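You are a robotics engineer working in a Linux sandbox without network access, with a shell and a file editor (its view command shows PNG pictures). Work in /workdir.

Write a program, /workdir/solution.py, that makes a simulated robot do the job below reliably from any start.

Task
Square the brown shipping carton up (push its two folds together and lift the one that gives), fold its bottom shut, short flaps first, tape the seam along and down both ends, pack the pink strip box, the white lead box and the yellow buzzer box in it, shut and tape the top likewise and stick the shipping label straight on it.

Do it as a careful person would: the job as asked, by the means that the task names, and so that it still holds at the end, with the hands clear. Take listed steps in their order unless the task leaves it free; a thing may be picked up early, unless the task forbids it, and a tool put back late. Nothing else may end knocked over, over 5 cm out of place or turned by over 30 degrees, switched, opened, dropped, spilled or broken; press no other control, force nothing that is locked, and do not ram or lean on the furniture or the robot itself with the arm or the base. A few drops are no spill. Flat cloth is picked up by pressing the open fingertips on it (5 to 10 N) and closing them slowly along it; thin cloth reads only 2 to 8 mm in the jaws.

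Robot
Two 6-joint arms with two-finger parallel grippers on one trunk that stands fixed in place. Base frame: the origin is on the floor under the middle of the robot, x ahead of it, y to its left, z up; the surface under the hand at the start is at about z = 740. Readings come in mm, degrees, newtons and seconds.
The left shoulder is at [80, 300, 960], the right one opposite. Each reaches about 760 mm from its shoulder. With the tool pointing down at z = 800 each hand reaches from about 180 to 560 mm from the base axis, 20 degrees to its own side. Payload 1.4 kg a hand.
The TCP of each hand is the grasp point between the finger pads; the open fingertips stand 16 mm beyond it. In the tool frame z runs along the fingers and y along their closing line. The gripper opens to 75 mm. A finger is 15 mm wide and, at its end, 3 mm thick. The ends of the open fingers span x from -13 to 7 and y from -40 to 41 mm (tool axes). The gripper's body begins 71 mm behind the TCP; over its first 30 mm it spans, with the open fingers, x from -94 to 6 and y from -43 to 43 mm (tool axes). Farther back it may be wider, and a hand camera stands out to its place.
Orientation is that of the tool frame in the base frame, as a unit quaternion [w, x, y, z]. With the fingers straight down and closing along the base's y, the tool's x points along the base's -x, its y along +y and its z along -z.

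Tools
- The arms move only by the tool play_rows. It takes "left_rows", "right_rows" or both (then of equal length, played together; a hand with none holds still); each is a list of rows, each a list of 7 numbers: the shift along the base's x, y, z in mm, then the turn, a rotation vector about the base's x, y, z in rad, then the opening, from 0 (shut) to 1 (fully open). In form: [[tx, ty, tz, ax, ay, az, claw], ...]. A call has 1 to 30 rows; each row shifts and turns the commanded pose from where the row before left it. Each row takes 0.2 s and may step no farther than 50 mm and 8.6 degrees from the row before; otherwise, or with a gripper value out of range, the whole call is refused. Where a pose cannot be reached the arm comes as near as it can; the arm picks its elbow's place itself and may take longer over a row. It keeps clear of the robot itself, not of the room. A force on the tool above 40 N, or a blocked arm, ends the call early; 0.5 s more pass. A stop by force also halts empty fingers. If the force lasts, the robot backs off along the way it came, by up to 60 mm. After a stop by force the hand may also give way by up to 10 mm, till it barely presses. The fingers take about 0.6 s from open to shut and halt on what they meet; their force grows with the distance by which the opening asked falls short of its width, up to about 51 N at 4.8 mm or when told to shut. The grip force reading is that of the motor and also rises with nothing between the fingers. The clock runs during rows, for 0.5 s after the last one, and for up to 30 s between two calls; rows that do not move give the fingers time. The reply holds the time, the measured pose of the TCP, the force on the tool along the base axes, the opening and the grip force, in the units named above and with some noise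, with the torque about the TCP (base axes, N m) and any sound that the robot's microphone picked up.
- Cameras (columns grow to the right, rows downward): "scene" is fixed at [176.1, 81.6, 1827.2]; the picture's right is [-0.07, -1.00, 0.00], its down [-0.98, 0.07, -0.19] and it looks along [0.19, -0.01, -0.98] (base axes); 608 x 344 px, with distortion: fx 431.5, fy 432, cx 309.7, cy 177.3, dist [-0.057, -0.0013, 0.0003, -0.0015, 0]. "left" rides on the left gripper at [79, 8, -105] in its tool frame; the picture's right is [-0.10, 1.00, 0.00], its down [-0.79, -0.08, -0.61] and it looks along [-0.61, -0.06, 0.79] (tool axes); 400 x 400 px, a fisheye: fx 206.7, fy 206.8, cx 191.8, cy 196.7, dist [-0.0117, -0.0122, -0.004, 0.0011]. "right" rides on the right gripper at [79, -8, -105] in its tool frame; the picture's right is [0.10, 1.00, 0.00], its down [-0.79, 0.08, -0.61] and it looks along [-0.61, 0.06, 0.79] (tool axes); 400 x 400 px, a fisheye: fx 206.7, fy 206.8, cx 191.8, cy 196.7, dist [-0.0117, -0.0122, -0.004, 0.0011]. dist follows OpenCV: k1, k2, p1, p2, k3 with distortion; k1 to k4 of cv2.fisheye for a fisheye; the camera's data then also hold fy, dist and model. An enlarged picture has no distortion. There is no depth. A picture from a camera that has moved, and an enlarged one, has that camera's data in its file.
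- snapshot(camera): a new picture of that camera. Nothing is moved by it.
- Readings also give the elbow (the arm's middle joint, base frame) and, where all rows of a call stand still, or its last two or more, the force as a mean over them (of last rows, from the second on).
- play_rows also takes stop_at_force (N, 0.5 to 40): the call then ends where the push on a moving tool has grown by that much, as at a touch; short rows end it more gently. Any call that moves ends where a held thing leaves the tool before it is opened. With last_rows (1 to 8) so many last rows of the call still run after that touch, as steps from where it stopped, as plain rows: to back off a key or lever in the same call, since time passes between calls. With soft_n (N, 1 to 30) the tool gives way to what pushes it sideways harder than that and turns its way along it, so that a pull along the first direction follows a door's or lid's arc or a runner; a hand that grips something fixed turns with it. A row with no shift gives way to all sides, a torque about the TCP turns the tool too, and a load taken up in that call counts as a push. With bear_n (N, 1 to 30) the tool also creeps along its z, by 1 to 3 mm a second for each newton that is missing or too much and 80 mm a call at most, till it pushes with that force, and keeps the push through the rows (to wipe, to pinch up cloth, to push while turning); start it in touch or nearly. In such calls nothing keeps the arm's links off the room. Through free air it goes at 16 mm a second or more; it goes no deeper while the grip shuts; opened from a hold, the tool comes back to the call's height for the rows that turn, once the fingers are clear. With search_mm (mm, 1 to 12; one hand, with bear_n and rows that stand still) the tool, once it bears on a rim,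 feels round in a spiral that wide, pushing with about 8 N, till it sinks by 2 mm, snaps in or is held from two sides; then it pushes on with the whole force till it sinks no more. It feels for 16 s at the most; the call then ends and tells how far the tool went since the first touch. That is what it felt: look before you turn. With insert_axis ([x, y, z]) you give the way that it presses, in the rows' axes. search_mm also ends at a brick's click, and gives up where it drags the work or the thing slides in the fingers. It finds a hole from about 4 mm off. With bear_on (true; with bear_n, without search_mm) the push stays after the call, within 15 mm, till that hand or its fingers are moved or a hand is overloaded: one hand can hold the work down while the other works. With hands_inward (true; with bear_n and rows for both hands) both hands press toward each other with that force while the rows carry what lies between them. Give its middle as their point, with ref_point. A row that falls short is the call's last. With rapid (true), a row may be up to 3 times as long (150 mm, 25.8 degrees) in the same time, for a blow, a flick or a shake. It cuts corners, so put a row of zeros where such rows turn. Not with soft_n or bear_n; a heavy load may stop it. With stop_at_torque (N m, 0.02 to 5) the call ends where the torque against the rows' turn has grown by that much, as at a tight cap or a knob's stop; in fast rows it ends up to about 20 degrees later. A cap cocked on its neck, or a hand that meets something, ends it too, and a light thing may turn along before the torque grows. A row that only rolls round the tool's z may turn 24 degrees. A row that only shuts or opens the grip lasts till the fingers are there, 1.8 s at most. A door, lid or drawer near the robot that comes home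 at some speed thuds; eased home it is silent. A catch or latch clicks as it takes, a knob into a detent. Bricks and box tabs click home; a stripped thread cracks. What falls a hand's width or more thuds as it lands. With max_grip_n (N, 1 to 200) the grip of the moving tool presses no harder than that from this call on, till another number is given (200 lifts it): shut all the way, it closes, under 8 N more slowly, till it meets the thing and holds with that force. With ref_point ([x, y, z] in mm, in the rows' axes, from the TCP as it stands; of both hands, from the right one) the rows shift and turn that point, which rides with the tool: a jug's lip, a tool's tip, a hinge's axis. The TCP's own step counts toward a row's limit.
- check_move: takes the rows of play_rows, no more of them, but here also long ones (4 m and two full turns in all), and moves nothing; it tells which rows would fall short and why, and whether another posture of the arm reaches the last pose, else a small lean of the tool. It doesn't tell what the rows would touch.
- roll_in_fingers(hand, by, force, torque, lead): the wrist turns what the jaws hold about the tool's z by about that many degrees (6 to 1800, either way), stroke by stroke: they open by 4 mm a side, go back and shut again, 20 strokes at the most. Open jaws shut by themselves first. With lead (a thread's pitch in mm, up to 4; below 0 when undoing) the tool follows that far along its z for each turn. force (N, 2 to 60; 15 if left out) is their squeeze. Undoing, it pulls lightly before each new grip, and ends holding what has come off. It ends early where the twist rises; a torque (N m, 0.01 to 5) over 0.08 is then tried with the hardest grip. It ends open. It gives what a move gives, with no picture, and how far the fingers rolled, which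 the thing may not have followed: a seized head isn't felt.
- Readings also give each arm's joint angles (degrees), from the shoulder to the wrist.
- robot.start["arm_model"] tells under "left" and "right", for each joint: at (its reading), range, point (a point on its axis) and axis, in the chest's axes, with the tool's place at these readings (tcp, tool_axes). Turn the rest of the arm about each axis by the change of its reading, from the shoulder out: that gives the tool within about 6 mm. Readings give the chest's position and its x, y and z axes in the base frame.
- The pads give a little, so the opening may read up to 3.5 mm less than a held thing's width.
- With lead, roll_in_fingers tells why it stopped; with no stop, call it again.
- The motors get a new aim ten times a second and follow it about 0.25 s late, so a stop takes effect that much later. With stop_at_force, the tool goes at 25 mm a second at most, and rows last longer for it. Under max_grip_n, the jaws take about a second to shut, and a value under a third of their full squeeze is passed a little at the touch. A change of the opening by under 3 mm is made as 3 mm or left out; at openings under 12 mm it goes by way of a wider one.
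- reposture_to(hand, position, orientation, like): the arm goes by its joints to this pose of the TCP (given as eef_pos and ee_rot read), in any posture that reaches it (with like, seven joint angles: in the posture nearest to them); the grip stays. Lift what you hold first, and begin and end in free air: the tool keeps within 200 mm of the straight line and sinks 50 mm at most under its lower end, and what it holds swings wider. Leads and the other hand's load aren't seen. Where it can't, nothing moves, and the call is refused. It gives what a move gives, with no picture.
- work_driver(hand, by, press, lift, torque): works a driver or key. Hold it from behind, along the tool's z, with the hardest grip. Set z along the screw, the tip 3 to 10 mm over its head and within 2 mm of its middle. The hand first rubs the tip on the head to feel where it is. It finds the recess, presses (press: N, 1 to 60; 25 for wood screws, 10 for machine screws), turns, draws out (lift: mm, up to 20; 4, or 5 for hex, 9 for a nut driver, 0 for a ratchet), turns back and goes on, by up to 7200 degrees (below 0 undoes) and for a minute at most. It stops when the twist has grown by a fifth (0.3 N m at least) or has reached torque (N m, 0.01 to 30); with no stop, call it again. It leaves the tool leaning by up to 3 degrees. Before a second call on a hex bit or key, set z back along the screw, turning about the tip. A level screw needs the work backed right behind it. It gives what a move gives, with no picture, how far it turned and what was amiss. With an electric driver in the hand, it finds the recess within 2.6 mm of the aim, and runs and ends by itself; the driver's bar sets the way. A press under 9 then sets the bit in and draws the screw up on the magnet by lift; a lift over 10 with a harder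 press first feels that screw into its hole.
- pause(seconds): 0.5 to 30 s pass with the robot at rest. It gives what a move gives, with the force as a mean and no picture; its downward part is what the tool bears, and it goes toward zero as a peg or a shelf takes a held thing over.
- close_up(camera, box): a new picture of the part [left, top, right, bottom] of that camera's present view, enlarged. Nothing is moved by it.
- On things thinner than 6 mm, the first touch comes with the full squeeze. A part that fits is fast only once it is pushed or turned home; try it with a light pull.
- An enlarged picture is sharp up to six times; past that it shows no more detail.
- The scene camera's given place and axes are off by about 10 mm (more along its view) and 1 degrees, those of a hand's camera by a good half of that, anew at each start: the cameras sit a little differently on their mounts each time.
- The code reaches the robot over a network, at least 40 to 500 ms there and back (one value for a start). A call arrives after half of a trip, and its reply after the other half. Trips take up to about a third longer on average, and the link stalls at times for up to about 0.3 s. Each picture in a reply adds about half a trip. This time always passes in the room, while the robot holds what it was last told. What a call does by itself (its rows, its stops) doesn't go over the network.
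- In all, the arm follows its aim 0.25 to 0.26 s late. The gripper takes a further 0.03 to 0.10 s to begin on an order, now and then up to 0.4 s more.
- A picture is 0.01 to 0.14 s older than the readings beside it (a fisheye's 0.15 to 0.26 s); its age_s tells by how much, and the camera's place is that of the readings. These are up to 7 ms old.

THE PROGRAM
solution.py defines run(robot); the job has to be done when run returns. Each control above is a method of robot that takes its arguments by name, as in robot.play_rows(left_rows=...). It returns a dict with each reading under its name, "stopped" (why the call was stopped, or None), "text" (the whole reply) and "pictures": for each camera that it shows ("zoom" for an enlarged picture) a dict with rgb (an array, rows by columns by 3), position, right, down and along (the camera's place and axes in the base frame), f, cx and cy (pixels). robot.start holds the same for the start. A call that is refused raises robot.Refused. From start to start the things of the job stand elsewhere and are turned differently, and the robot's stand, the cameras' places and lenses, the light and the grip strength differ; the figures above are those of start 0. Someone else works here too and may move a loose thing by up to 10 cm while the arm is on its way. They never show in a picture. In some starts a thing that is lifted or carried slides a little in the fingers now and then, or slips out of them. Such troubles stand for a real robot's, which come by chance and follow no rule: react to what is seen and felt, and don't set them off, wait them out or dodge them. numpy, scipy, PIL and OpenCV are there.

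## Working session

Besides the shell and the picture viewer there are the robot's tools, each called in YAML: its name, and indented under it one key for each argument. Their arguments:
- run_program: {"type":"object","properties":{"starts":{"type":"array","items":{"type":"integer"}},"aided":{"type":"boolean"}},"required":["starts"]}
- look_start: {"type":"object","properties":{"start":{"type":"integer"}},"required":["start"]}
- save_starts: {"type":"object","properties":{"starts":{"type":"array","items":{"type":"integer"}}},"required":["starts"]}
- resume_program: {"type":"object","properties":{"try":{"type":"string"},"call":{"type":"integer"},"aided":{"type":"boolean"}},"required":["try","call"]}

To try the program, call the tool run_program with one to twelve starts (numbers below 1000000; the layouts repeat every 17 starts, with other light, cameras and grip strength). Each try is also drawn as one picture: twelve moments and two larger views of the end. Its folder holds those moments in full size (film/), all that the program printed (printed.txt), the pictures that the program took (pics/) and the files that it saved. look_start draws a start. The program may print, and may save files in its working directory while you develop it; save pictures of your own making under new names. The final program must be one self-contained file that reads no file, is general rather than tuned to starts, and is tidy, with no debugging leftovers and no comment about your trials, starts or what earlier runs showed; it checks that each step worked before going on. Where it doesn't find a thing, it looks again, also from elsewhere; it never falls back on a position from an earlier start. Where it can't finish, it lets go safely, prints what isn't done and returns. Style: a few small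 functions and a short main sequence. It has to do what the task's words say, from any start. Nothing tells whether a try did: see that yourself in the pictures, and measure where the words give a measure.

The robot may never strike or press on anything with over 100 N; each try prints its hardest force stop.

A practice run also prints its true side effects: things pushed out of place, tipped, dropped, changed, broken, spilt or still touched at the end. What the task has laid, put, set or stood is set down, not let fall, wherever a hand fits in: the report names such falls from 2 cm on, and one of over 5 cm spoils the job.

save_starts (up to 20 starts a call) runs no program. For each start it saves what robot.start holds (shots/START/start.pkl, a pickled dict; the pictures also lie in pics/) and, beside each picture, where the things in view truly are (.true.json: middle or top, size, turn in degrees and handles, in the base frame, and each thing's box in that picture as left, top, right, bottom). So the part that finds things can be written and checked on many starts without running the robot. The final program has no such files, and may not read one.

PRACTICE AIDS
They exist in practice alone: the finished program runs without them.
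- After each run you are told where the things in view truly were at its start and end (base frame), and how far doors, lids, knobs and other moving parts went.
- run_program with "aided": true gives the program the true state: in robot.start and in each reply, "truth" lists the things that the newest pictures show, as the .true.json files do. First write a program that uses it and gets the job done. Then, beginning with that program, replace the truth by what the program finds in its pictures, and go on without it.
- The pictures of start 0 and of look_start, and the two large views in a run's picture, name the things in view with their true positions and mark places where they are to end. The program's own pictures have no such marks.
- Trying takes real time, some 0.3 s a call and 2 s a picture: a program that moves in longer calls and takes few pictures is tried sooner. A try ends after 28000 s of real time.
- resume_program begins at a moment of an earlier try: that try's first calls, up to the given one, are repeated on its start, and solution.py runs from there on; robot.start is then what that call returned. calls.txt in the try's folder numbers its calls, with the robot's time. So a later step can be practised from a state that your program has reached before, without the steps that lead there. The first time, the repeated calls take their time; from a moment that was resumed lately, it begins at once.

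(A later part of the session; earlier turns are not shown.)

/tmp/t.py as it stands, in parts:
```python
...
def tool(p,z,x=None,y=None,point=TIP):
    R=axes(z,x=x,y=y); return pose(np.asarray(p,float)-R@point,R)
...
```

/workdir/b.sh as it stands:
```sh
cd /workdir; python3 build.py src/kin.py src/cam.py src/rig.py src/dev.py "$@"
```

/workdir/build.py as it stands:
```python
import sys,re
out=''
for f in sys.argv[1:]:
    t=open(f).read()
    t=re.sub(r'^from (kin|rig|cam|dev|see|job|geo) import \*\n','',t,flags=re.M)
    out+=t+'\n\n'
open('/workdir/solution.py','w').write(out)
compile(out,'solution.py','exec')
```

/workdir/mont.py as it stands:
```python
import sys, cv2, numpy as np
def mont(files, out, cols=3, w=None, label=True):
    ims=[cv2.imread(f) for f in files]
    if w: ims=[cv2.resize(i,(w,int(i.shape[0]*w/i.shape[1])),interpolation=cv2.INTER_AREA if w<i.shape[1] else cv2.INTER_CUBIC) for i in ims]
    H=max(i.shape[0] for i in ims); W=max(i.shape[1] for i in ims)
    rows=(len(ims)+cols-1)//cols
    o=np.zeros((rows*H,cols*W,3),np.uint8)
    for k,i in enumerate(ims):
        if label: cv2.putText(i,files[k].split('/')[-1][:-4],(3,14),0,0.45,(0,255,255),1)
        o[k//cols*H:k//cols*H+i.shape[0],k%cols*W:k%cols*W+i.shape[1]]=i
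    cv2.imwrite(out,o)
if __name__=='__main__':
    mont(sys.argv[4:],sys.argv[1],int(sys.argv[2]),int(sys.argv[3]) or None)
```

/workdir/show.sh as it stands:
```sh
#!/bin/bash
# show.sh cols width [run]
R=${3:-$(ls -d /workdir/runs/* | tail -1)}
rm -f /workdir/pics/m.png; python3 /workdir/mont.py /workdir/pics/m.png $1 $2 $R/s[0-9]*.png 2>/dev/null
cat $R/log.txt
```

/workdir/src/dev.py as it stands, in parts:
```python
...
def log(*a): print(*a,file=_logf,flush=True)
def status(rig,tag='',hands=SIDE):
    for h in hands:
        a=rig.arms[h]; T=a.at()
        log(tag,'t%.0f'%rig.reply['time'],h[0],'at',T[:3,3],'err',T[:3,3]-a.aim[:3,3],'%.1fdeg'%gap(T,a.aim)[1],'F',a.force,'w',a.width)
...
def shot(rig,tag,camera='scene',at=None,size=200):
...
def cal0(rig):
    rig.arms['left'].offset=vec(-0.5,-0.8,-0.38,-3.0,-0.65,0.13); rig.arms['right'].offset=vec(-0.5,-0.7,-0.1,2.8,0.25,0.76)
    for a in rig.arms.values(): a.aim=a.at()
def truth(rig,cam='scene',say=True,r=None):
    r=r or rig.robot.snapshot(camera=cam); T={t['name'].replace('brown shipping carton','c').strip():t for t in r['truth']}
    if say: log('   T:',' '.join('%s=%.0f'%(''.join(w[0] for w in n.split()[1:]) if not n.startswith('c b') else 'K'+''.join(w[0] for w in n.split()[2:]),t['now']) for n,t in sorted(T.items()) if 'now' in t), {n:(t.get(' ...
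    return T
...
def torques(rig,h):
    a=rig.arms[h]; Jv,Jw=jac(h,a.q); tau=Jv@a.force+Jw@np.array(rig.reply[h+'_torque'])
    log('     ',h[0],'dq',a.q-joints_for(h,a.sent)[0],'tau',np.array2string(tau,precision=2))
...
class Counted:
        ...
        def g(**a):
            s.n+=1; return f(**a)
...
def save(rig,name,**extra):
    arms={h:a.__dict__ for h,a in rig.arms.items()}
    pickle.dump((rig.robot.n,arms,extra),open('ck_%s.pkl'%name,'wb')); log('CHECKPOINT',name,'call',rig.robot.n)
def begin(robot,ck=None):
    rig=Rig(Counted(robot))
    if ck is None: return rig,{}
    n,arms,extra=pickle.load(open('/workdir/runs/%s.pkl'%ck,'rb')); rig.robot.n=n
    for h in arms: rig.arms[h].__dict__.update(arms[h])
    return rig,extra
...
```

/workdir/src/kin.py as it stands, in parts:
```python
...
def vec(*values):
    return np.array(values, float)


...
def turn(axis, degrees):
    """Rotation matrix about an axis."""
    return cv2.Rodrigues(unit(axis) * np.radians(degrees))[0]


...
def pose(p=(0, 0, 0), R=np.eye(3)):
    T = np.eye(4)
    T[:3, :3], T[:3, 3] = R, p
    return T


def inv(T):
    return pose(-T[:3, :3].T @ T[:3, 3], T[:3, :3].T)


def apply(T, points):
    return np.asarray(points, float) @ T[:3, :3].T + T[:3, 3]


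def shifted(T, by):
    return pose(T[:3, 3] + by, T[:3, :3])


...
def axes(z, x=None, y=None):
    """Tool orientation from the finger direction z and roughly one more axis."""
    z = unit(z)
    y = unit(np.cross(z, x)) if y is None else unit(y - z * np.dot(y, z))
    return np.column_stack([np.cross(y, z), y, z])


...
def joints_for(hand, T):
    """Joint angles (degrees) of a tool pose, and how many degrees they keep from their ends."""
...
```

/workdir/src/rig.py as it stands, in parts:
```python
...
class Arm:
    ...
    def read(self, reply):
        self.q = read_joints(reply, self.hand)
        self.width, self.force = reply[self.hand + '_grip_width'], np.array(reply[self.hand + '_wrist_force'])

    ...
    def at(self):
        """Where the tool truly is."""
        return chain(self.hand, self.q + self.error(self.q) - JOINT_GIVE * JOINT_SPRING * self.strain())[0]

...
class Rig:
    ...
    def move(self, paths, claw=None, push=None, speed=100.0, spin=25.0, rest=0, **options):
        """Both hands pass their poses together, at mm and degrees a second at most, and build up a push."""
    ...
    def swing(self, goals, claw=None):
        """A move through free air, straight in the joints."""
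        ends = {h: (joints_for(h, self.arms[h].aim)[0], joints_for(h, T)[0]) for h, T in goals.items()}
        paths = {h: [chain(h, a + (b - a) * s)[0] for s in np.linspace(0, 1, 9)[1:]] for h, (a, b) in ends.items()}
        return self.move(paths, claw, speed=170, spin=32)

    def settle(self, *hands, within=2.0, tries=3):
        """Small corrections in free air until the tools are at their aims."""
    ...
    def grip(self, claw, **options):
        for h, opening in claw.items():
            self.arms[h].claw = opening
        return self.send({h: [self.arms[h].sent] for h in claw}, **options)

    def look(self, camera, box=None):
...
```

```bash
cd /workdir && grep -h -i "tape" shots/*/pics/*scene.true.json | head -3; python3 - <<'EOF'
import json,glob
for f in sorted(glob.glob('/workdir/shots/*/pics/*.true.json')):
    d=json.load(open(f))
    for t in (d if isinstance(d,list) else d.get('things',d)):
        if 'tape' in t['name']: print(f[15:],t)
EOF
cat > src/e9.py <<'EOF'
def run(robot):
    rig,ex=begin(robot); cal0(rig); L,R=rig.arms['left'],rig.arms['right']
    rig.swing({'right':tool((400,-420,880),-Z,x=-X)}); v=shot(rig,'gun','right'); 
    T=truth(rig,'right',False)
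    for n in T: log(T[n])
    v=rig.look('right',(80,0,320,240)); cv2.imwrite('s01_z.png',v.rgb[:,:,::-1])
    rig.swing({'right':tool((470,-390,830),-Z-0.9*Y,x=X)}) if 0 else None
    rig.swing({'right':tool((470,-400,800),-Z,x=Y)}); v=shot(rig,'gun','right'); 
    v=rig.look('right',(60,40,300,280)); cv2.imwrite('s03_z.png',v.rgb[:,:,::-1])
    save(rig,'gun')
EOF
./b.sh src/e9.py
```

```text
{"time_s": 0.0, "things": [{"name": "brown shipping carton", "centre": [445.0, 8.0, 742.0], "size": [220.0, 101.0, 4.0], "yaw": -76.0, "tilt": 0, "foot_top_z": [740.0, 743.0]}, {"name": "pink strip box", "centre": [524.0, 225.0, 758.0], "size": [115.0, 52.0, 36.0], "yaw": -31.0, "tilt": 0, "foot_top_z": [740.0, 776.0], "box": [240, 169, 271, 219]}, {"name": "brown shipping carton inside", "top": [401.0, -2.0, 818.0], "size": [208.0, 138.0], "yaw": -76.0}, {"name": "white lead box", "centre": [431.0, 377.0, 759.0], "size": [105.0, 55.0, 38.0], "yaw": -73.0, "tilt": 0, "foot_top_z": [740.0, 778.0], "box": [183, 227, 234, 273]}, {"name": "yellow buzzer box", "centre": [580.0, 341.0, 757.0], "size": [80.0, 54.0, 34.0], "yaw": -178.0, "tilt": 0, "foot_top_z": [740.0, 774.0], "box": [189, 170, 222, 209]}, {"name": "shipping label", "centre": [695.0, -282.0, 815.0], "size": [76.0, 114.0, 0.0], "yaw": -94.0, "tilt": 0, "foot_top_z": [814.0, 816.0], "box": [392, 40, 435, 83]}, {"name": "brown shipping carton front bottom flap", "centre": [358.0, -12.0, 742.0], "handles": [[321.0, 15.0, 742.0]], "moves": "turns", "axis": [-0.23, 0.97, 0.0], "pivot": [395.0, -3.0, 742.0], "now": 0.0, "shut_open": [90.0, 0.0], "box": [326, 200, 408, 258]}, {"name": "brown shipping carton left bottom flap", "centre": [354.0, 23.0, 748.0], "handles": [[331.0, -8.0, 749.0]], "moves": "turns", "axis": [0.23, -0.97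, 0.03], "pivot": [391.0, 32.0, 748.0], "now": 0.0, "shut_open": [90.0, 0.0], "box": [324, 199, 389, 256]}, {"name": "brown shipping carton back bottom flap", "centre": [394.0, -158.0, 751.0], "handles": [[373.0, -200.0, 751.0]], "moves": "turns", "axis": [0.23, -0.97, 0.0], "pivot": [431.0, -149.0, 751.0], "now": 0.0, "shut_open": [90.0, 0.0], "box": [373, 177, 452, 223]}, {"name": "brown shipping carton left wall", "centre": [436.0, 43.0, 748.0], "moves": "turns", "axis": [-0.97, -0.23, 0.0], "pivot": [454.0, -30.0, 749.0], "now": 2.0, "shut_open": [90.0, 0.0], "box": [301, 169, 371, 232]}, {"name": "brown shipping carton back wall", "centre": [480.0, -137.0, 751.0], "moves": "turns", "axis": [-0.97, -0.23, 0.0], "pivot": [506.0, -244.0, 749.0], "now": 178.0, "shut_open": [90.0, 0.0], "box": [347, 122, 418, 200]}, {"name": "brown shipping carton front top flap", "centre": [531.0, 29.0, 742.0], "handles": [[560.0, 36.0, 742.0]], "moves": "turns", "axis": [0.23, -0.97, 0.0], "pivot": [494.0, 20.0, 742.0], "now": 0.0, "shut_open": [90.0, 0.0], "box": [285, 145, 348, 199]}, {"name": "brown shipping carton left top flap", "centre": [519.0, 63.0, 748.0], "handles": [[548.0, 70.0, 748.0]], "moves": "turns", "axis": [-0.23, 0.97, -0.03], "pivot": [482.0, 54.0, 748.0], "now": 0.0, "shut_open": [90.0, 0.0], "box": [286, 147, 347, 201]}, {"name": "brown shipping carton back top flap", "centre": [566.0, -116.0, 751.0], "handles": [[595.0, -109.0, 751.0]], "moves": "turns", "axis": [-0.23, 0.97, 0.0], "pivot": [529.0, -125.0, 751.0], "now": 0.0, "shut_open": [90.0, 0.0], "box": [332, 102, 413, 167]}, {"name": "red tape gun", "centre": [464.0, -455.0, 769.0], "size": [307.0, 125.0, 58.0], "yaw": 13.0, "tilt": 0, "foot_top_z": [740.0, 798.0], "handles": [[377.0, -492.0, 769.0]], "box":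 [470, 64, 553, 164]}]}
{"time_s": 0.0, "things": [{"name": "brown shipping carton", "centre": [261.0, -80.0, 742.0], "size": [220.0, 101.0, 4.0], "yaw": -80.0, "tilt": 0, "foot_top_z": [740.0, 743.0]}, {"name": "pink strip box", "centre": [332.0, 186.0, 758.0], "size": [115.0, 52.0, 36.0], "yaw": 36.0, "tilt": 0, "foot_top_z": [740.0, 776.0], "box": [252, 218, 293, 240]}, {"name": "brown shipping carton inside", "top": [217.0, -88.0, 818.0], "size": [208.0, 138.0], "yaw": -80.0}, {"name": "white lead box", "centre": [229.0, 336.0, 759.0], "size": [105.0, 55.0, 38.0], "yaw": 129.0, "tilt": 0, "foot_top_z": [740.0, 778.0], "box": [264, 269, 290, 311]}, {"name": "yellow buzzer box", "centre": [455.0, 149.0, 757.0], "size": [80.0, 54.0, 34.0], "yaw": -12.0, "tilt": 0, "foot_top_z": [740.0, 774.0], "box": [229, 183, 261, 214]}, {"name": "shipping label", "centre": [543.0, -408.0, 815.0], "size": [76.0, 114.0, 0.0], "yaw": -66.0, "tilt": 0, "foot_top_z": [814.0, 816.0]}, {"name": "brown shipping carton back top flap", "centre": [375.0, -212.0, 751.0], "handles": [[404.0, -206.0, 751.0]], "moves": "turns", "axis": [-0.18, 0.98, 0.0], "pivot": [337.0, -219.0, 751.0], "now": 0.0, "shut_open": [90.0, 0.0], "box": [302, 90, 342, 150]}, {"name": "brown shipping carton back wall", "centre": [287.0, -228.0, 751.0], "moves": "turns", "axis": [-0.98, -0.18, 0.0], "pivot": [307.0, -336.0, 749.0], "now": 178.0, "shut_open": [90.0, 0.0], "box": [323, 94, 372, 160]}, {"name": "brown shipping carton left top flap", "centre": [338.0, -30.0, 748.0], "handles": [[367.0, -25.0, 748.0]], "moves": "turns", "axis": [-0.18, 0.98, -0.03], "pivot": [300.0, -37.0, 748.0], "now": 0.0, "shut_open": [90.0, 0.0], "box": [296, 145, 324, 190]}, {"name": "brown shipping carton front top flap", "centre": [348.0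, -64.0, 742.0], "handles": [[377.0, -59.0, 742.0]], "moves": "turns", "axis": [0.18, -0.98, 0.0], "pivot": [310.0, -71.0, 742.0], "now": 0.0, "shut_open": [90.0, 0.0], "box": [297, 144, 323, 157]}, {"name": "brown shipping carton back bottom flap", "centre": [200.0, -243.0, 751.0], "handles": [[177.0, -284.0, 751.0]], "moves": "turns", "axis": [0.18, -0.98, 0.0], "pivot": [237.0, -237.0, 751.0], "now": 0.0, "shut_open": [90.0, 0.0], "box": [353, 103, 393, 163]}, {"name": "brown shipping carton left wall", "centre": [254.0, -46.0, 748.0], "moves": "turns", "axis": [-0.98, -0.18, 0.0], "pivot": [268.0, -119.0, 749.0], "now": 2.0, "shut_open": [90.0, 0.0], "box": [312, 151, 352, 203]}, {"name": "brown shipping carton front bottom flap", "centre": [173.0, -96.0, 742.0], "handles": [[137.0, -66.0, 742.0]], "moves": "turns", "axis": [-0.18, 0.98, 0.0], "pivot": [211.0, -89.0, 742.0], "now": 0.0, "shut_open": [90.0, 0.0], "box": [339, 159, 368, 204]}, {"name": "brown shipping carton left bottom flap", "centre": [171.0, -61.0, 748.0], "handles": [[146.0, -90.0, 749.0]], "moves": "turns", "axis": [0.18, -0.98, 0.03], "pivot": [208.0, -54.0, 748.0], "now": 0.0, "shut_open": [90.0, 0.0], "box": [339, 160, 367, 204]}, {"name": "red tape gun", "centre": [323.0, -478.0, 769.0], "size": [307.0, 125.0, 58.0], "yaw": 3.0, "tilt": 0, "foot_top_z": [740.0, 798.0], "handles": [[231.0, -501.0, 769.0]], "box": [337, 43, 415, 78]}, {"name": "label feeder", "centre": [567.0, -397.0, 777.0], "size": [120.0, 118.0, 75.0], "yaw": -66.0, "tilt": 0, "foot_top_z": [740.0, 815.0], "box": [280, 30, 300, 71]}]}
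{"time_s": 0.0, "things": [{"name": "pink strip box", "centre": [557.0, -39.0, 758.0], "size": [115.0, 52.0, 36.0], "yaw": 89.0, "tilt": 0, "foot_top_z": [740.0, 776.0], "box": [238, 145, 280, 188]}, {"name": "brown shipping carton inside", "top": [320.0, -107.0, 818.0], "size": [208.0, 138.0], "yaw": -83.0}, {"name": "white lead box", "centre": [389.0, 237.0, 759.0], "size": [105.0, 55.0, 38.0], "yaw": 34.0, "tilt": 0, "foot_top_z": [740.0, 778.0], "box": [213, 268, 258, 294]}, {"name": "yellow buzzer box", "centre": [328.0, 114.0, 757.0], "size": [80.0, 54.0, 34.0], "yaw": 42.0, "tilt": 0, "foot_top_z": [740.0, 774.0], "box": [269, 260, 277, 272]}, {"name": "shipping label", "centre": [594.0, -382.0, 815.0], "size": [76.0, 114.0, 0.0], "yaw": -115.0, "tilt": 0, "foot_top_z": [814.0, 816.0], "box": [307, 48, 337, 78]}, {"name": "brown shipping carton back wall", "centre": [383.0, -251.0, 751.0], "moves": "turns", "axis": [-0.99, -0.12, 0.0], "pivot": [396.0, -360.0, 749.0], "now": 178.0, "shut_open": [90.0, 0.0], "box": [318, 122, 387, 190]}, {"name": "brown shipping carton back bottom flap", "centre": [295.0, -261.0, 751.0], "handles": [[269.0, -300.0, 751.0]], "moves": "turns", "axis": [0.12, -0.99, 0.0], "pivot": [333.0, -257.0, 751.0], "now": 0.0, "shut_open": [90.0, 0.0], "box": [349, 131, 408, 204]}, {"name": "brown shipping carton front bottom flap", "centre": [276.0, -113.0, 742.0], "handles": [[243.0, -81.0, 742.0]], "moves": "turns", "axis": [-0.12, 0.99, 0.0], "pivot": [314.0, -108.0, 742.0], "now": 0.0, "shut_open": [90.0, 0.0], "box": [334, 190, 371, 250]}, {"name": "brown shipping carton left wall", "centre": [360.0, -67.0, 748.0], "moves": "turns", "axis": [-0.99, -0.12, 0.0], "pivot": [369.0, -141.0, 749.0], "now": 2.0, "shut_open": [90.0, 0.0], "box": [311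, 173, 346, 223]}, {"name": "brown shipping carton back top flap", "centre": [471.0, -240.0, 751.0], "handles": [[501.0, -236.0, 751.0]], "moves": "turns", "axis": [-0.12, 0.99, 0.0], "pivot": [433.0, -245.0, 751.0], "now": 0.0, "shut_open": [90.0, 0.0], "box": [297, 138, 338, 170]}, {"name": "brown shipping carton left bottom flap", "centre": [276.0, -77.0, 748.0], "handles": [[249.0, -105.0, 749.0]], "moves": "turns", "axis": [0.12, -0.99, 0.03], "pivot": [314.0, -73.0, 748.0], "now": 0.0, "shut_open": [90.0, 0.0], "box": [325, 190, 369, 249]}, {"name": "brown shipping carton front top flap", "centre": [453.0, -91.0, 742.0], "handles": [[482.0, -87.0, 742.0]], "moves": "turns", "axis": [0.12, -0.99, 0.0], "pivot": [415.0, -96.0, 742.0], "now": 0.0, "shut_open": [90.0, 0.0], "box": [268, 158, 318, 207]}, {"name": "brown shipping carton left top flap", "centre": [445.0, -57.0, 748.0], "handles": [[474.0, -53.0, 748.0]], "moves": "turns", "axis": [-0.12, 0.99, -0.03], "pivot": [407.0, -61.0, 748.0], "now": 0.0, "shut_open": [90.0, 0.0], "box": [268, 160, 318, 208]}, {"name": "label feeder", "centre": [617.0, -393.0, 777.0], "size": [120.0, 118.0, 75.0], "yaw": -115.0, "tilt": 0, "foot_top_z": [740.0, 815.0], "box": [297, 39, 344, 76]}, {"name": "leaflet", "centre": [726.0, -84.0, 873.0], "size": [420.0, 193.0, 265.0], "yaw": -93.0, "tilt": 0, "foot_top_z": [740.0, 1005.0], "box": [123, 9, 295, 192]}, {"name": "red tape gun", "centre": [479.0, -562.0, 769.0], "size": [307.0, 125.0, 58.0], "yaw": 4.0, "tilt": 0, "foot_top_z": [740.0, 798.0], "handles": [[387.0, -586.0, 769.0]], "box": [357, 17, 439, 78]}]}
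10/pics/000_left.true.json {'name': 'red tape gun', 'centre': [464.0, -455.0, 769.0], 'size': [307.0, 125.0, 58.0], 'yaw': 13.0, 'tilt': 0, 'foot_top_z': [740.0, 798.0], 'handles': [[377.0, -492.0, 769.0]], 'box': [-33, 215, -4, 263]}
10/pics/000_right.true.json {'name': 'red tape gun', 'centre': [464.0, -455.0, 769.0], 'size': [307.0, 125.0, 58.0], 'yaw': 13.0, 'tilt': 0, 'foot_top_z': [740.0, 798.0], 'handles': [[377.0, -492.0, 769.0]], 'box': [-21, 99, 61, 238]}
10/pics/000_scene.true.json {'name': 'red tape gun', 'centre': [464.0, -455.0, 769.0], 'size': [307.0, 125.0, 58.0], 'yaw': 13.0, 'tilt': 0, 'foot_top_z': [740.0, 798.0], 'handles': [[377.0, -492.0, 769.0]], 'box': [470, 64, 553, 164]}
13/pics/000_left.true.json {'name': 'red tape gun', 'centre': [323.0, -478.0, 769.0], 'size': [307.0, 125.0, 58.0], 'yaw': 3.0, 'tilt': 0, 'foot_top_z': [740.0, 798.0], 'handles': [[231.0, -501.0, 769.0]], 'box': [-32, 138, 10, 236]}
13/pics/000_right.true.json {'name': 'red tape gun', 'centre': [323.0, -478.0, 769.0], 'size': [307.0, 125.0, 58.0], 'yaw': 3.0, 'tilt': 0, 'foot_top_z': [740.0, 798.0], 'handles': [[231.0, -501.0, 769.0]], 'box': [-28, -13, 112, 183]}
13/pics/000_scene.true.json {'name': 'red tape gun', 'centre': [323.0, -478.0, 769.0], 'size': [307.0, 125.0, 58.0], 'yaw': 3.0, 'tilt': 0, 'foot_top_z': [740.0, 798.0], 'handles': [[231.0, -501.0, 769.0]], 'box': [337, 43, 415, 78]}
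14/pics/000_left.true.json {'name': 'red tape gun', 'centre': [479.0, -562.0, 769.0], 'size': [307.0, 125.0, 58.0], 'yaw': 4.0, 'tilt': 0, 'foot_top_z': [740.0, 798.0], 'handles': [[387.0, -586.0, 769.0]], 'box': [-9, 181, 44, 251]}
14/pics/000_right.true.json {'name': 'red tape gun', 'centre': [479.0, -562.0, 769.0], 'size': [307.0, 125.0, 58.0], 'yaw': 4.0, 'tilt': 0, 'foot_top_z': [740.0, 798.0], 'handles': [[387.0, -586.0, 769.0]], 'box': [-29, 70, 54, 229]}
14/pics/000_scene.true.json {'name': 'red tape gun', 'centre': [479.0, -562.0, 769.0], 'size': [307.0, 125.0, 58.0], 'yaw': 4.0, 'tilt': 0, 'foot_top_z': [740.0, 798.0], 'handles': [[387.0, -586.0, 769.0]], 'box': [357, 17, 439, 78]}
16/pics/000_left.true.json {'name': 'red tape gun', 'centre': [344.0, -576.0, 769.0], 'size': [307.0, 125.0, 58.0], 'yaw': 10.0, 'tilt': 0, 'foot_top_z': [740.0, 798.0], 'handles': [[255.0, -609.0, 769.0]], 'box': [-32, 160, 15, 247]}
16/pics/000_right.true.json {'name': 'red tape gun', 'centre': [344.0, -576.0, 769.0], 'size': [307.0, 125.0, 58.0], 'yaw': 10.0, 'tilt': 0, 'foot_top_z': [740.0, 798.0], 'handles': [[255.0, -609.0, 769.0]], 'box': [-33, 22, 82, 204]}
16/pics/000_scene.true.json {'name': 'red tape gun', 'centre': [344.0, -576.0, 769.0], 'size': [307.0, 125.0, 58.0], 'yaw': 10.0, 'tilt': 0, 'foot_top_z': [740.0, 798.0], 'handles': [[255.0, -609.0, 769.0]], 'box': [346, 294, 465, 361]}
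7/pics/000_left.true.json {'name': 'red tape gun', 'centre': [381.0, -492.0, 769.0], 'size': [307.0, 125.0, 58.0], 'yaw': 3.0, 'tilt': 0, 'foot_top_z': [740.0, 798.0], 'handles': [[289.0, -515.0, 769.0]], 'box': [-33, 178, -16, 235]}
7/pics/000_right.true.json {'name': 'red tape gun', 'centre': [381.0, -492.0, 769.0], 'size': [307.0, 125.0, 58.0], 'yaw': 3.0, 'tilt': 0, 'foot_top_z': [740.0, 798.0], 'handles': [[289.0, -515.0, 769.0]], 'box': [113, 61, 182, 228]}
7/pics/000_scene.true.json {'name': 'red tape gun', 'centre': [381.0, -492.0, 769.0], 'size': [307.0, 125.0, 58.0], 'yaw': 3.0, 'tilt': 0, 'foot_top_z': [740.0, 798.0], 'handles': [[289.0, -515.0, 769.0]], 'box': [411, 310, 478, 327]}
8/pics/000_left.true.json {'name': 'red tape gun', 'centre': [483.0, -482.0, 769.0], 'size': [307.0, 125.0, 58.0], 'yaw': 0.0, 'tilt': 0, 'foot_top_z': [740.0, 798.0], 'handles': [[389.0, -499.0, 769.0]], 'box': [-33, 193, 21, 271]}
8/pics/000_right.true.json {'name': 'red tape gun', 'centre': [483.0, -482.0, 769.0], 'size': [307.0, 125.0, 58.0], 'yaw': 0.0, 'tilt': 0, 'foot_top_z': [740.0, 798.0], 'handles': [[389.0, -499.0, 769.0]], 'box': [165, 127, 231, 270]}
8/pics/000_scene.true.json {'name': 'red tape gun', 'centre': [483.0, -482.0, 769.0], 'size': [307.0, 125.0, 58.0], 'yaw': 0.0, 'tilt': 0, 'foot_top_z': [740.0, 798.0], 'handles': [[389.0, -499.0, 769.0]], 'box': [322, 244, 432, 310]}
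```

run_program:
  starts: [0]
  aided: true

```text
start 0: the program ran to its end; ended at 8 s after 7 calls; force stops 0; side effects: none; picture: runs/030_start0/film.png
truly, at the start (base frame, mm): pink strip box middle [420.0, 270.0, 758.0], turned 171.0 degrees; brown shipping carton inside top [348.0, 84.0, 818.0], turned -87.0 degrees; white lead box middle [317.0, 406.0, 759.0], turned -175.0 degrees; yellow buzzer box middle [477.0, 471.0, 757.0], turned 65.0 degrees; shipping label middle [613.0, -229.0, 815.0], turned -101.0 degrees; brown shipping carton back bottom flap middle [311.0, -68.0, 751.0], turned to 0.0 degrees (shut 90.0, open 0.0); brown shipping carton front bottom flap middle [303.0, 81.0, 742.0], turned to 0.0 degrees (shut 90.0, open 0.0); brown shipping carton left bottom flap middle [306.0, 117.0, 748.0], turned to 0.0 degrees (shut 90.0, open 0.0); brown shipping carton back wall middle [400.0, -64.0, 751.0], turned to 178.0 degrees (shut 90.0, open 0.0); brown shipping carton left wall middle [390.0, 121.0, 748.0], turned to 2.0 degrees (shut 90.0, open 0.0); brown shipping carton back top flap middle [489.0, -59.0, 751.0], turned to 0.0 degrees (shut 90.0, open 0.0); brown shipping carton front top flap middle [481.0, 91.0, 742.0], turned to 0.0 degrees (shut 90.0, open 0.0); brown shipping carton left top flap middle [475.0, 126.0, 748.0], turned to 0.0 degrees (shut 90.0, open 0.0)
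truly, at the end (base frame, mm): pink strip box middle [420.0, 270.0, 758.0], turned 171.0 degrees; brown shipping carton inside top [348.0, 84.0, 818.0], turned -87.0 degrees; white lead box middle [317.0, 406.0, 759.0], turned -175.0 degrees; yellow buzzer box middle [477.0, 471.0, 757.0], turned 65.0 degrees; shipping label middle [613.0, -229.0, 815.0], turned -101.0 degrees; red tape gun middle [542.0, -391.0, 769.0], turned -10.0 degrees; label feeder middle [638.0, -234.0, 777.0], turned -101.0 degrees; brown shipping carton left bottom flap middle [306.0, 117.0, 748.0], turned to 0.0 degrees (shut 90.0, open 0.0); brown shipping carton left wall middle [390.0, 121.0, 748.0], turned to 2.0 degrees (shut 90.0, open 0.0); brown shipping carton back top flap middle [489.0, -59.0, 751.0], turned to 0.0 degrees (shut 90.0, open 0.0); brown shipping carton back wall middle [400.0, -64.0, 751.0], turned to 178.0 degrees (shut 90.0, open 0.0); brown shipping carton front bottom flap middle [303.0, 81.0, 742.0], turned to 0.0 degrees (shut 90.0, open 0.0); brown shipping carton left top flap middle [475.0, 126.0, 748.0], turned to 0.0 degrees (shut 90.0, open 0.0); brown shipping carton back bottom flap middle [311.0, -68.0, 751.0], turned to 0.0 degrees (shut 90.0, open 0.0); brown shipping carton front top flap middle [481.0, 91.0, 742.0], turned to 0.0 degrees (shut 90.0, open 0.0)
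truly, parts that move: brown shipping carton back bottom flap turns from 90 (shut) to 0 (open) degrees: 0 at the start, 0 to 0 on the way, 0 at the end; brown shipping carton front bottom flap turns from 90 (shut) to 0 (open) degrees: 0 at the start, 0 to 0 on the way, 0 at the end; brown shipping carton left bottom flap turns from 90 (shut) to 0 (open) degrees: 0 at the start, 0 to 0 on the way, 0 at the end; brown shipping carton back wall turns from 90 (shut) to 0 (open) degrees: 178 at the start, 178 to 178 on the way, 178 at the end; brown shipping carton left wall turns from 90 (shut) to 0 (open) degrees: 2 at the start, 2 to 2 on the way, 2 at the end; brown shipping carton back top flap turns from 90 (shut) to 0 (open) degrees: 0 at the start, 0 to 0 on the way, 0 at the end; brown shipping carton front top flap turns from 90 (shut) to 0 (open) degrees: 0 at the start, 0 to 0 on the way, 0 at the end; brown shipping carton left top flap turns from 90 (shut) to 0 (open) degrees: 0 at the start, 0 to 0 on the way, 0 at the end
```

```bash
cd /workdir && ./show.sh 2 500
```

```text
{'name': 'pink strip box', 'centre': [420.0, 270.0, 758.0], 'size': [115.0, 52.0, 36.0], 'yaw': 171.0, 'tilt': 0, 'foot_top_z': [740.0, 776.0]}
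{'name': 'brown shipping carton inside', 'top': [348.0, 84.0, 818.0], 'size': [208.0, 138.0], 'yaw': -87.0}
{'name': 'white lead box', 'centre': [317.0, 406.0, 759.0], 'size': [105.0, 55.0, 38.0], 'yaw': -175.0, 'tilt': 0, 'foot_top_z': [740.0, 778.0]}
{'name': 'yellow buzzer box', 'centre': [477.0, 471.0, 757.0], 'size': [80.0, 54.0, 34.0], 'yaw': 65.0, 'tilt': 0, 'foot_top_z': [740.0, 774.0]}
{'name': 'shipping label', 'centre': [613.0, -229.0, 815.0], 'size': [76.0, 114.0, 0.0], 'yaw': -101.0, 'tilt': 0, 'foot_top_z': [814.0, 816.0]}
{'name': 'red tape gun', 'centre': [542.0, -391.0, 769.0], 'size': [307.0, 125.0, 58.0], 'yaw': -10.0, 'tilt': 0, 'foot_top_z': [740.0, 798.0], 'handles': [[447.0, -391.0, 769.0]]}
{'name': 'brown shipping carton left bottom flap', 'centre': [306.0, 117.0, 748.0], 'handles': [[277.0, 91.0, 749.0]], 'moves': 'turns', 'axis': [0.05, -1.0, 0.03], 'pivot': [344.0, 119.0, 748.0], 'now': 0.0, 'shut_open': [90.0, 0.0]}
{'name': 'label feeder', 'centre': [638.0, -234.0, 777.0], 'size': [120.0, 118.0, 75.0], 'yaw': -101.0, 'tilt': 0, 'foot_top_z': [740.0, 815.0]}
{'name': 'brown shipping carton left wall', 'centre': [390.0, 121.0, 748.0], 'moves': 'turns', 'axis': [-1.0, -0.05, 0.0], 'pivot': [394.0, 46.0, 749.0], 'now': 2.0, 'shut_open': [90.0, 0.0]}
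{'name': 'brown shipping carton front bottom flap', 'centre': [303.0, 81.0, 742.0], 'handles': [[272.0, 115.0, 742.0]], 'moves': 'turns', 'axis': [-0.05, 1.0, 0.0], 'pivot': [342.0, 83.0, 742.0], 'now': 0.0, 'shut_open': [90.0, 0.0]}
{'name': 'brown shipping carton right wall', 'centre': [402.0, -99.0, 744.0], 'moves': 'turns', 'axis': [-1.0, -0.05, 0.0], 'pivot': [398.0, -24.0, 743.0], 'now': 2.0, 'shut_open': [90.0, 0.0]}
{'name': 'brown shipping carton left top flap', 'centre': [475.0, 126.0, 748.0], 'handles': [[505.0, 127.0, 748.0]], 'moves': 'turns', 'axis': [-0.05, 1.0, -0.03], 'pivot': [437.0, 124.0, 748.0], 'now': 0.0, 'shut_open': [90.0, 0.0]}
{'name': 'brown shipping carton right bottom flap', 'centre': [317.0, -103.0, 744.0], 'handles': [[286.0, -81.0, 744.0]], 'moves': 'turns', 'axis': [-0.05, 1.0, -0.03], 'pivot': [355.0, -101.0, 744.0], 'now': -0.0, 'shut_open': [90.0, 0.0]}
{'name': 'brown shipping carton right top flap', 'centre': [487.0, -94.0, 744.0], 'handles': [[517.0, -93.0, 744.0]], 'moves': 'turns', 'axis': [0.05, -1.0, 0.03], 'pivot': [449.0, -96.0, 744.0], 'now': -0.0, 'shut_open': [90.0, 0.0]}
{'name': 'brown shipping carton front top flap', 'centre': [481.0, 91.0, 742.0], 'handles': [[511.0, 92.0, 742.0]], 'moves': 'turns', 'axis': [0.05, -1.0, 0.0], 'pivot': [443.0, 89.0, 742.0], 'now': 0.0, 'shut_open': [90.0, 0.0]}
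{'name': 'brown shipping carton back wall', 'centre': [400.0, -64.0, 751.0], 'moves': 'turns', 'axis': [-1.0, -0.05, 0.0], 'pivot': [406.0, -174.0, 749.0], 'now': 178.0, 'shut_open': [90.0, 0.0]}
CHECKPOINT gun call 7
```

View /workdir/pics/m.png

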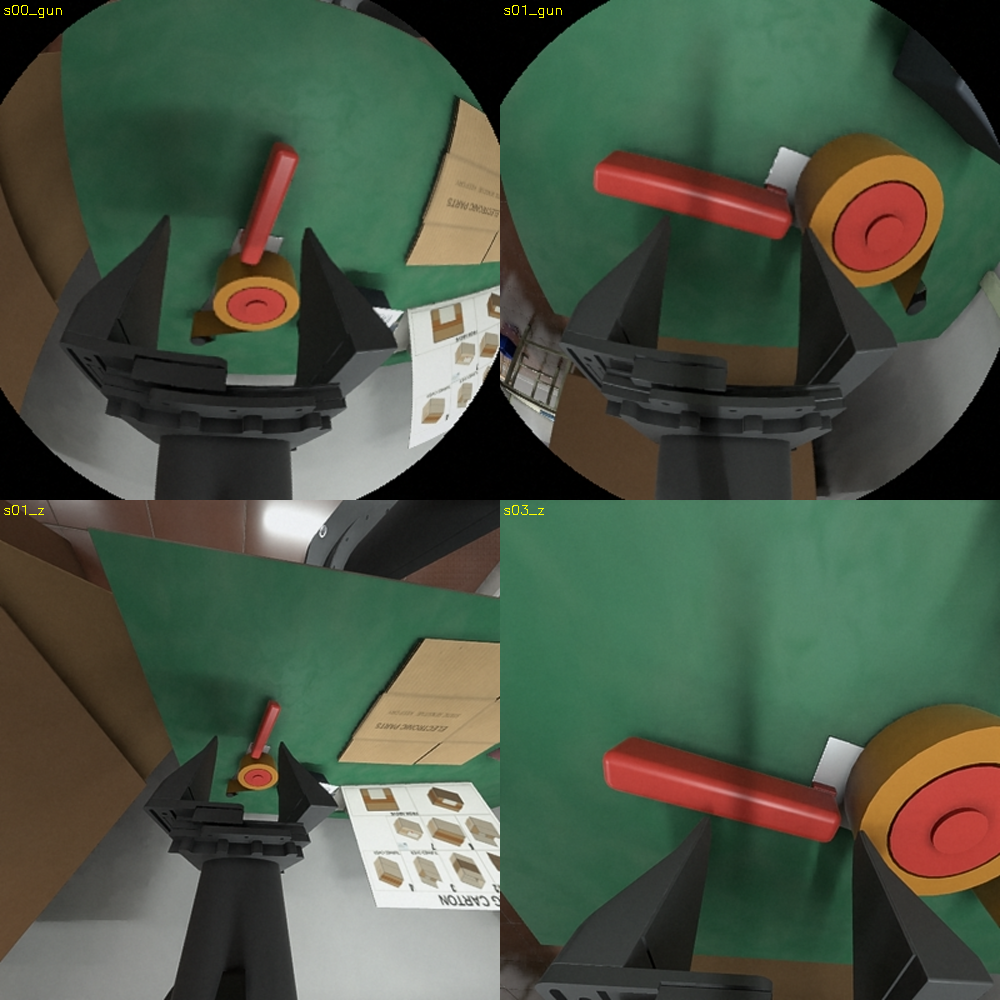

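```bash
cd /workdir && cat > src/gun.py <<'EOF'
ROLLER=vec(141.5,-50.5,0)
def gun_grip(t=25,x=-58,z=-6):
    t=np.radians(t); return tool((x,-17,z),(np.sin(t),0,-np.cos(t)),x=-X,point=np.zeros(3))
def gun_at(p,s,a):
    """Gun frame with the roller's middle at p, travel s, lean a."""
    a=np.radians(a); xg=-np.cos(a)*Z+np.sin(a)*s; yg=-np.sin(a)*Z-np.cos(a)*s
    R=np.column_stack([xg,yg,np.cross(xg,yg)]); return pose(p-R@ROLLER,R)
EOF
cat > /tmp/t.py <<'EOF'
import sys; sys.path.insert(0,'/workdir'); from lib import *
TIP=vec(-3,0,16)
def tool(p,z,x=None,y=None,point=TIP):
    R=axes(z,x=x,y=y); return pose(np.asarray(p,float)-R@point,R)
exec(open('/workdir/src/gun.py').read())
H=gun_grip(); G=pose((542,-391,769),turn(Z,-10)); print(joints_for('right',G@H))
for x in (500,400,300):
  for a in (-45,-9,20,55): print(x,a,joints_for('right',gun_at(vec(x,-60,765),-X,a)@H))
EOF
python3 /tmp/t.py
cat > src/e10.py <<'EOF'
def gunlog(rig,H,tag,cam='scene'):
    T=truth(rig,cam,False); g=T.get('red tape gun'); G=rig.arms['right'].at()@inv(H)
    log(tag,'gun true',g and (g['centre'],g['yaw'],g['tilt'],g.get('handles')),'mine',G[:3,3],apply(G,(-94,-17,0)),[ (n,t) for n,t in T.items() if 'tape' in n and 'gun' not in n])
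def run(robot):
    rig,ex=begin(robot); cal0(rig); L,R=rig.arms['left'],rig.arms['right']
    H=gun_grip(); G=pose((542,-391,769),turn(Z,-10))
    rig.swing({'right':shifted(G@H,90*Z)},claw={'right':0.7}); rig.move({'right':G@H},speed=60); rig.settle('right'); status(rig,'at',['right'])
    rig.grip({'right':0}); status(rig,'shut',['right']); r=rig.robot.pause(seconds=1); log(r['right_wrist_force'],r['right_torque'],r['right_grasp_force'])
    rig.move({'right':shifted(G@H,80*Z)},speed=40); status(rig,'lift',['right']); r=rig.robot.pause(seconds=2); log(r['right_wrist_force'],r['right_torque']); torques(rig,'right'); gunlog(rig,H,'lift','right')
    shot(rig,'lift','right')
    rig.move({'right':shifted(G@H,70*Z)},speed=40); status(rig,'lower',['right']); r=rig.robot.pause(seconds=2); log(r['right_wrist_force'],r['right_torque']); torques(rig,'right')
    rig.move({'right':shifted(G@H,250*Z-50*X)},speed=80); gunlog(rig,H,'high','right')
    rig.swing({'right':gun_at(vec(480,-60,820),-X,-9)@H}); rig.settle('right'); status(rig,'up',['right']); gunlog(rig,H,'up'); shot(rig,'up'); shot(rig,'up','right')
    rig.swing({'left':tool((400,130,830),-Z-0.6*Y,x=Y)},claw={'left':0}); shot(rig,'up','left')
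    save(rig,'held')
EOF
./b.sh src/gun.py src/e10.py
```

```text
(array([-13.26,  38.22, 107.31,   9.5 ,   1.38,  -2.96]), np.float64(67.68979622851172))
500 -45 (array([ 14.29,  21.73, 141.27, -42.79,  53.56, 107.09]), np.float64(10.913029423151386))
500 -9 (array([  9.95,  37.47,  91.37,  23.19,  61.79, 111.17]), np.float64(6.83305608815904))
500 20 (array([  7.94,  81.19,  13.77,  87.64,  66.58, 109.05]), np.float64(-25.317963680678602))
500 55 (array([  6.75,  93.15,  13.77, 117.45,  70.17, 101.47]), np.float64(-181.5079674324552))
400 -45 (array([ 20.87,   9.03, 164.44, -57.07,  47.76, 112.01]), np.float64(5.989687066749823))
400 -9 (array([ 12.82,  18.48, 121.96,   7.11,  60.35, 116.29]), np.float64(1.7140848168805576))
400 20 (array([  9.67,  48.94,  75.69,  53.96,  66.59, 113.41]), np.float64(4.591374126366787))
400 55 (array([  7.97,  93.48,  13.77, 114.6 ,  71.01, 104.15]), np.float64(-81.98532564669175))
300 -45 (array([ 37.17,  -4.17, 184.89, -69.9 ,  32.79, 120.55]), np.float64(-9.894241945794931))
300 -9 (array([ 17.92,  -0.99, 146.95,  -5.27,  57.35, 124.29]), np.float64(-6.287617811879173))
300 20 (array([ 12.35,  28.36, 111.72,  32.36,  66.38, 120.12]), np.float64(-2.1238412159383415))
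300 55 (array([  9.72,  72.89,  56.67,  88.25,  72.13, 108.4 ]), np.float64(-0.25328408984626094))
```

```bash
cd /workdir && cat > /tmp/t.py <<'EOF'
import sys; sys.path.insert(0,'/workdir'); from lib import *
TIP=vec(-3,0,16)
def tool(p,z,x=None,y=None,point=TIP):
    R=axes(z,x=x,y=y); return pose(np.asarray(p,float)-R@point,R)
exec(open('/workdir/src/gun.py').read())
# whole taping path: (along, dz, alpha)
path=[(-126,-55,-75),(-126,0,-70),(-110,12,-40),(0,12,-20),(110,12,0),(126,0,10),(126,-60,25),(126,-75,60)]
for top in (845,921):
  for t in (-25,0,25,40):
    H=gun_grip(t); res=[]
    for az in range(0,360,15):
      s=turn(Z,az)@X
      for x in range(300,520,40):
        for y in range(-240,160,40):
          m=min(joints_for('right',gun_at(vec(x,y,top+dz)+a*s,s,al)@H)[1] for a,dz,al in path)
          res.append((round(m),az,x,y))
    print(top,t,sorted(res)[::-1][:6])
EOF
python3 /tmp/t.py
```

```text
845 -25 [(-44, 75, 500, -80), (-45, 105, 340, 120), (-45, 90, 460, 80), (-46, 180, 460, 80), (-46, 90, 420, 0), (-47, 180, 380, 40)]
845 0 [(-29, 165, 300, -200), (-31, 165, 300, -240), (-33, 180, 300, -160), (-34, 180, 300, -200), (-35, 165, 340, -240), (-36, 180, 300, -240)]
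845 25 [(-6, 165, 300, -240), (-8, 165, 460, -160), (-9, 180, 300, -200), (-10, 195, 340, 0), (-10, 195, 300, -120), (-11, 195, 340, 40)]
845 40 [(-12, 180, 300, -240), (-16, 180, 380, 0), (-17, 195, 300, 40), (-17, 195, 300, -160), (-17, 180, 380, -40), (-18, 180, 340, -200)]
921 -25 [(-44, 75, 500, 40), (-44, 75, 500, -80), (-45, 105, 340, 120), (-45, 90, 460, 80), (-46, 180, 460, 80), (-46, 90, 500, 120)]
921 0 [(-47, 165, 300, -200), (-47, 165, 300, -240), (-48, 180, 300, -160), (-49, 180, 300, -200), (-50, 180, 300, -240), (-50, 165, 340, -240)]
921 25 [(-5, 195, 300, 0), (-5, 180, 340, -80), (-5, 180, 300, -120), (-5, 165, 420, -160), (-5, 165, 380, -160), (-5, 165, 340, -200)]
921 40 [(-9, 180, 300, -80), (-10, 150, 380, -240), (-11, 165, 340, -160), (-12, 180, 340, -40), (-12, 180, 300, -120), (-13, 165, 300, -200)]
```

```bash
cd /workdir && sed -i 's/gun_at(vec(480,-60,820),-X,-9)/gun_at(vec(470,-130,820),turn(Z,165)@X,-20)/' src/e10.py && ./b.sh src/gun.py src/e10.py
```

```text
(no output)
```

run_program:
  starts: [0]
  aided: true

```text
start 0: the program ran to its end; ended at 33 s after 22 calls; force stops 0; side effects: tape gun is still touched; picture: runs/031_start0/film.png
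truly, at the start (base frame, mm): pink strip box middle [420.0, 270.0, 758.0], turned 171.0 degrees; brown shipping carton inside top [348.0, 84.0, 818.0], turned -87.0 degrees; white lead box middle [317.0, 406.0, 759.0], turned -175.0 degrees; yellow buzzer box middle [477.0, 471.0, 757.0], turned 65.0 degrees; shipping label middle [613.0, -229.0, 815.0], turned -101.0 degrees; brown shipping carton back bottom flap middle [311.0, -68.0, 751.0], turned to 0.0 degrees (shut 90.0, open 0.0); brown shipping carton front bottom flap middle [303.0, 81.0, 742.0], turned to 0.0 degrees (shut 90.0, open 0.0); brown shipping carton left bottom flap middle [306.0, 117.0, 748.0], turned to 0.0 degrees (shut 90.0, open 0.0); brown shipping carton back wall middle [400.0, -64.0, 751.0], turned to 178.0 degrees (shut 90.0, open 0.0); brown shipping carton left wall middle [390.0, 121.0, 748.0], turned to 2.0 degrees (shut 90.0, open 0.0); brown shipping carton back top flap middle [489.0, -59.0, 751.0], turned to 0.0 degrees (shut 90.0, open 0.0); brown shipping carton front top flap middle [481.0, 91.0, 742.0], turned to 0.0 degrees (shut 90.0, open 0.0); brown shipping carton left top flap middle [475.0, 126.0, 748.0], turned to 0.0 degrees (shut 90.0, open 0.0)
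truly, at the end (base frame, mm): brown shipping carton middle [392.0, 86.0, 742.0], turned -87.0 degrees; pink strip box middle [420.0, 270.0, 758.0], turned 171.0 degrees; brown shipping carton inside top [348.0, 84.0, 818.0], turned -87.0 degrees; white lead box middle [317.0, 406.0, 759.0], turned -175.0 degrees; yellow buzzer box middle [477.0, 471.0, 757.0], turned 65.0 degrees; shipping label middle [613.0, -229.0, 815.0], turned -101.0 degrees; red tape gun middle [474.0, -128.0, 982.0], turned -27.0 degrees; brown shipping carton left wall middle [390.0, 121.0, 748.0], turned to 2.0 degrees (shut 90.0, open 0.0); brown shipping carton left bottom flap middle [306.0, 117.0, 748.0], turned to 0.0 degrees (shut 90.0, open 0.0); brown shipping carton left top flap middle [475.0, 126.0, 748.0], turned to 0.0 degrees (shut 90.0, open 0.0); brown shipping carton front bottom flap middle [303.0, 81.0, 742.0], turned to 0.0 degrees (shut 90.0, open 0.0); brown shipping carton front top flap middle [481.0, 91.0, 742.0], turned to 0.0 degrees (shut 90.0, open 0.0); brown shipping carton back wall middle [400.0, -64.0, 751.0], turned to 178.0 degrees (shut 90.0, open 0.0); brown shipping carton back bottom flap middle [311.0, -68.0, 751.0], turned to 0.0 degrees (shut 90.0, open 0.0); brown shipping carton back top flap middle [489.0, -59.0, 751.0], turned to 0.0 degrees (shut 90.0, open 0.0); leaflet middle [710.0, 144.0, 873.0], turned -80.0 degrees
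truly, parts that move: brown shipping carton back bottom flap turns from 90 (shut) to 0 (open) degrees: 0 at the start, 0 to 0 on the way, 0 at the end; brown shipping carton front bottom flap turns from 90 (shut) to 0 (open) degrees: 0 at the start, 0 to 0 on the way, 0 at the end; brown shipping carton left bottom flap turns from 90 (shut) to 0 (open) degrees: 0 at the start, 0 to 0 on the way, 0 at the end; brown shipping carton back wall turns from 90 (shut) to 0 (open) degrees: 178 at the start, 178 to 178 on the way, 178 at the end; brown shipping carton left wall turns from 90 (shut) to 0 (open) degrees: 2 at the start, 2 to 2 on the way, 2 at the end; brown shipping carton back top flap turns from 90 (shut) to 0 (open) degrees: 0 at the start, 0 to 0 on the way, 0 at the end; brown shipping carton front top flap turns from 90 (shut) to 0 (open) degrees: 0 at the start, 0 to 0 on the way, 0 at the end; brown shipping carton left top flap turns from 90 (shut) to 0 (open) degrees: 0 at the start, 0 to 0 on the way, 0 at the end
```

```bash
cd /workdir && ./show.sh 2 500
```

```text
at t7 r at [ 482.6 -396.6  762.9] err [ 0.6  1.  -0.1] 0.2deg F [-3.5  0.4  0.8] w 53.0
shut t8 r at [ 484.1 -397.9  763.8] err [ 2.2 -0.2  0.8] 0.6deg F [-5.1  1.2  1.2] w 21.8
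[-5.2, 1.1, 1.7] [0.1, -0.1, 0.02] 51.1
lift t12 r at [ 462.  -392.7  819.6] err [-20.    5.  -23.4] 5.9deg F [ 0.7  0.3 -6.7] w 21.8
[0.1, 0.5, -7.5] [0.01, 0.21, -0.01]
      r dq [-0.1  3.4  1.4  1.9  0.2 -0. ] tau [ 0.23  2.81  1.76  0.36  0.02 -0.05]
lift gun true ([521.0, -382.0, 820.0], -10.0, 7, [[426.0, -383.0, 831.0]]) mine [ 522.4 -386.5  819.6] [ 427.4 -386.4  829.2] []
lower t16 r at [ 457.4 -392.5  814.1] err [-24.5   5.1 -18.9] 6.0deg F [-1.6 -0.9 -2.7] w 21.8
[-0.3, 0.1, -2.2] [-0.04, 0.34, -0.03]
      r dq [-0.1  0.5  0.4  3.7 -0.1 -0. ] tau [-0.53  1.62  1.57  0.81 -0.25 -0.05]
high gun true ([479.0, -384.0, 993.0], -9.0, 6, [[384.0, -386.0, 1002.0]]) mine [ 481.8 -388.8  994. ] [ 386.6 -389.5 1002. ] []
UNREACHABLE right [ 436.1 -114.7 1018.9] (array([  4.3,   6.4, 127.1,  -1.2,  53.8, 121.8]), np.float64(-3.8256874250785557))
up t29 r at [ 433.1 -115.4 1012.2] err [-2.9 -0.7 -6.7] 2.3deg F [-0.7  0.5 -6.2] w 21.8
up gun true ([473.0, -128.0, 981.0], -27.0, 85, [[425.0, -108.0, 1061.0]]) mine [ 467.1 -131.7  964.6] [ 419.2 -117.  1045.9] []
CHECKPOINT held call 22
```

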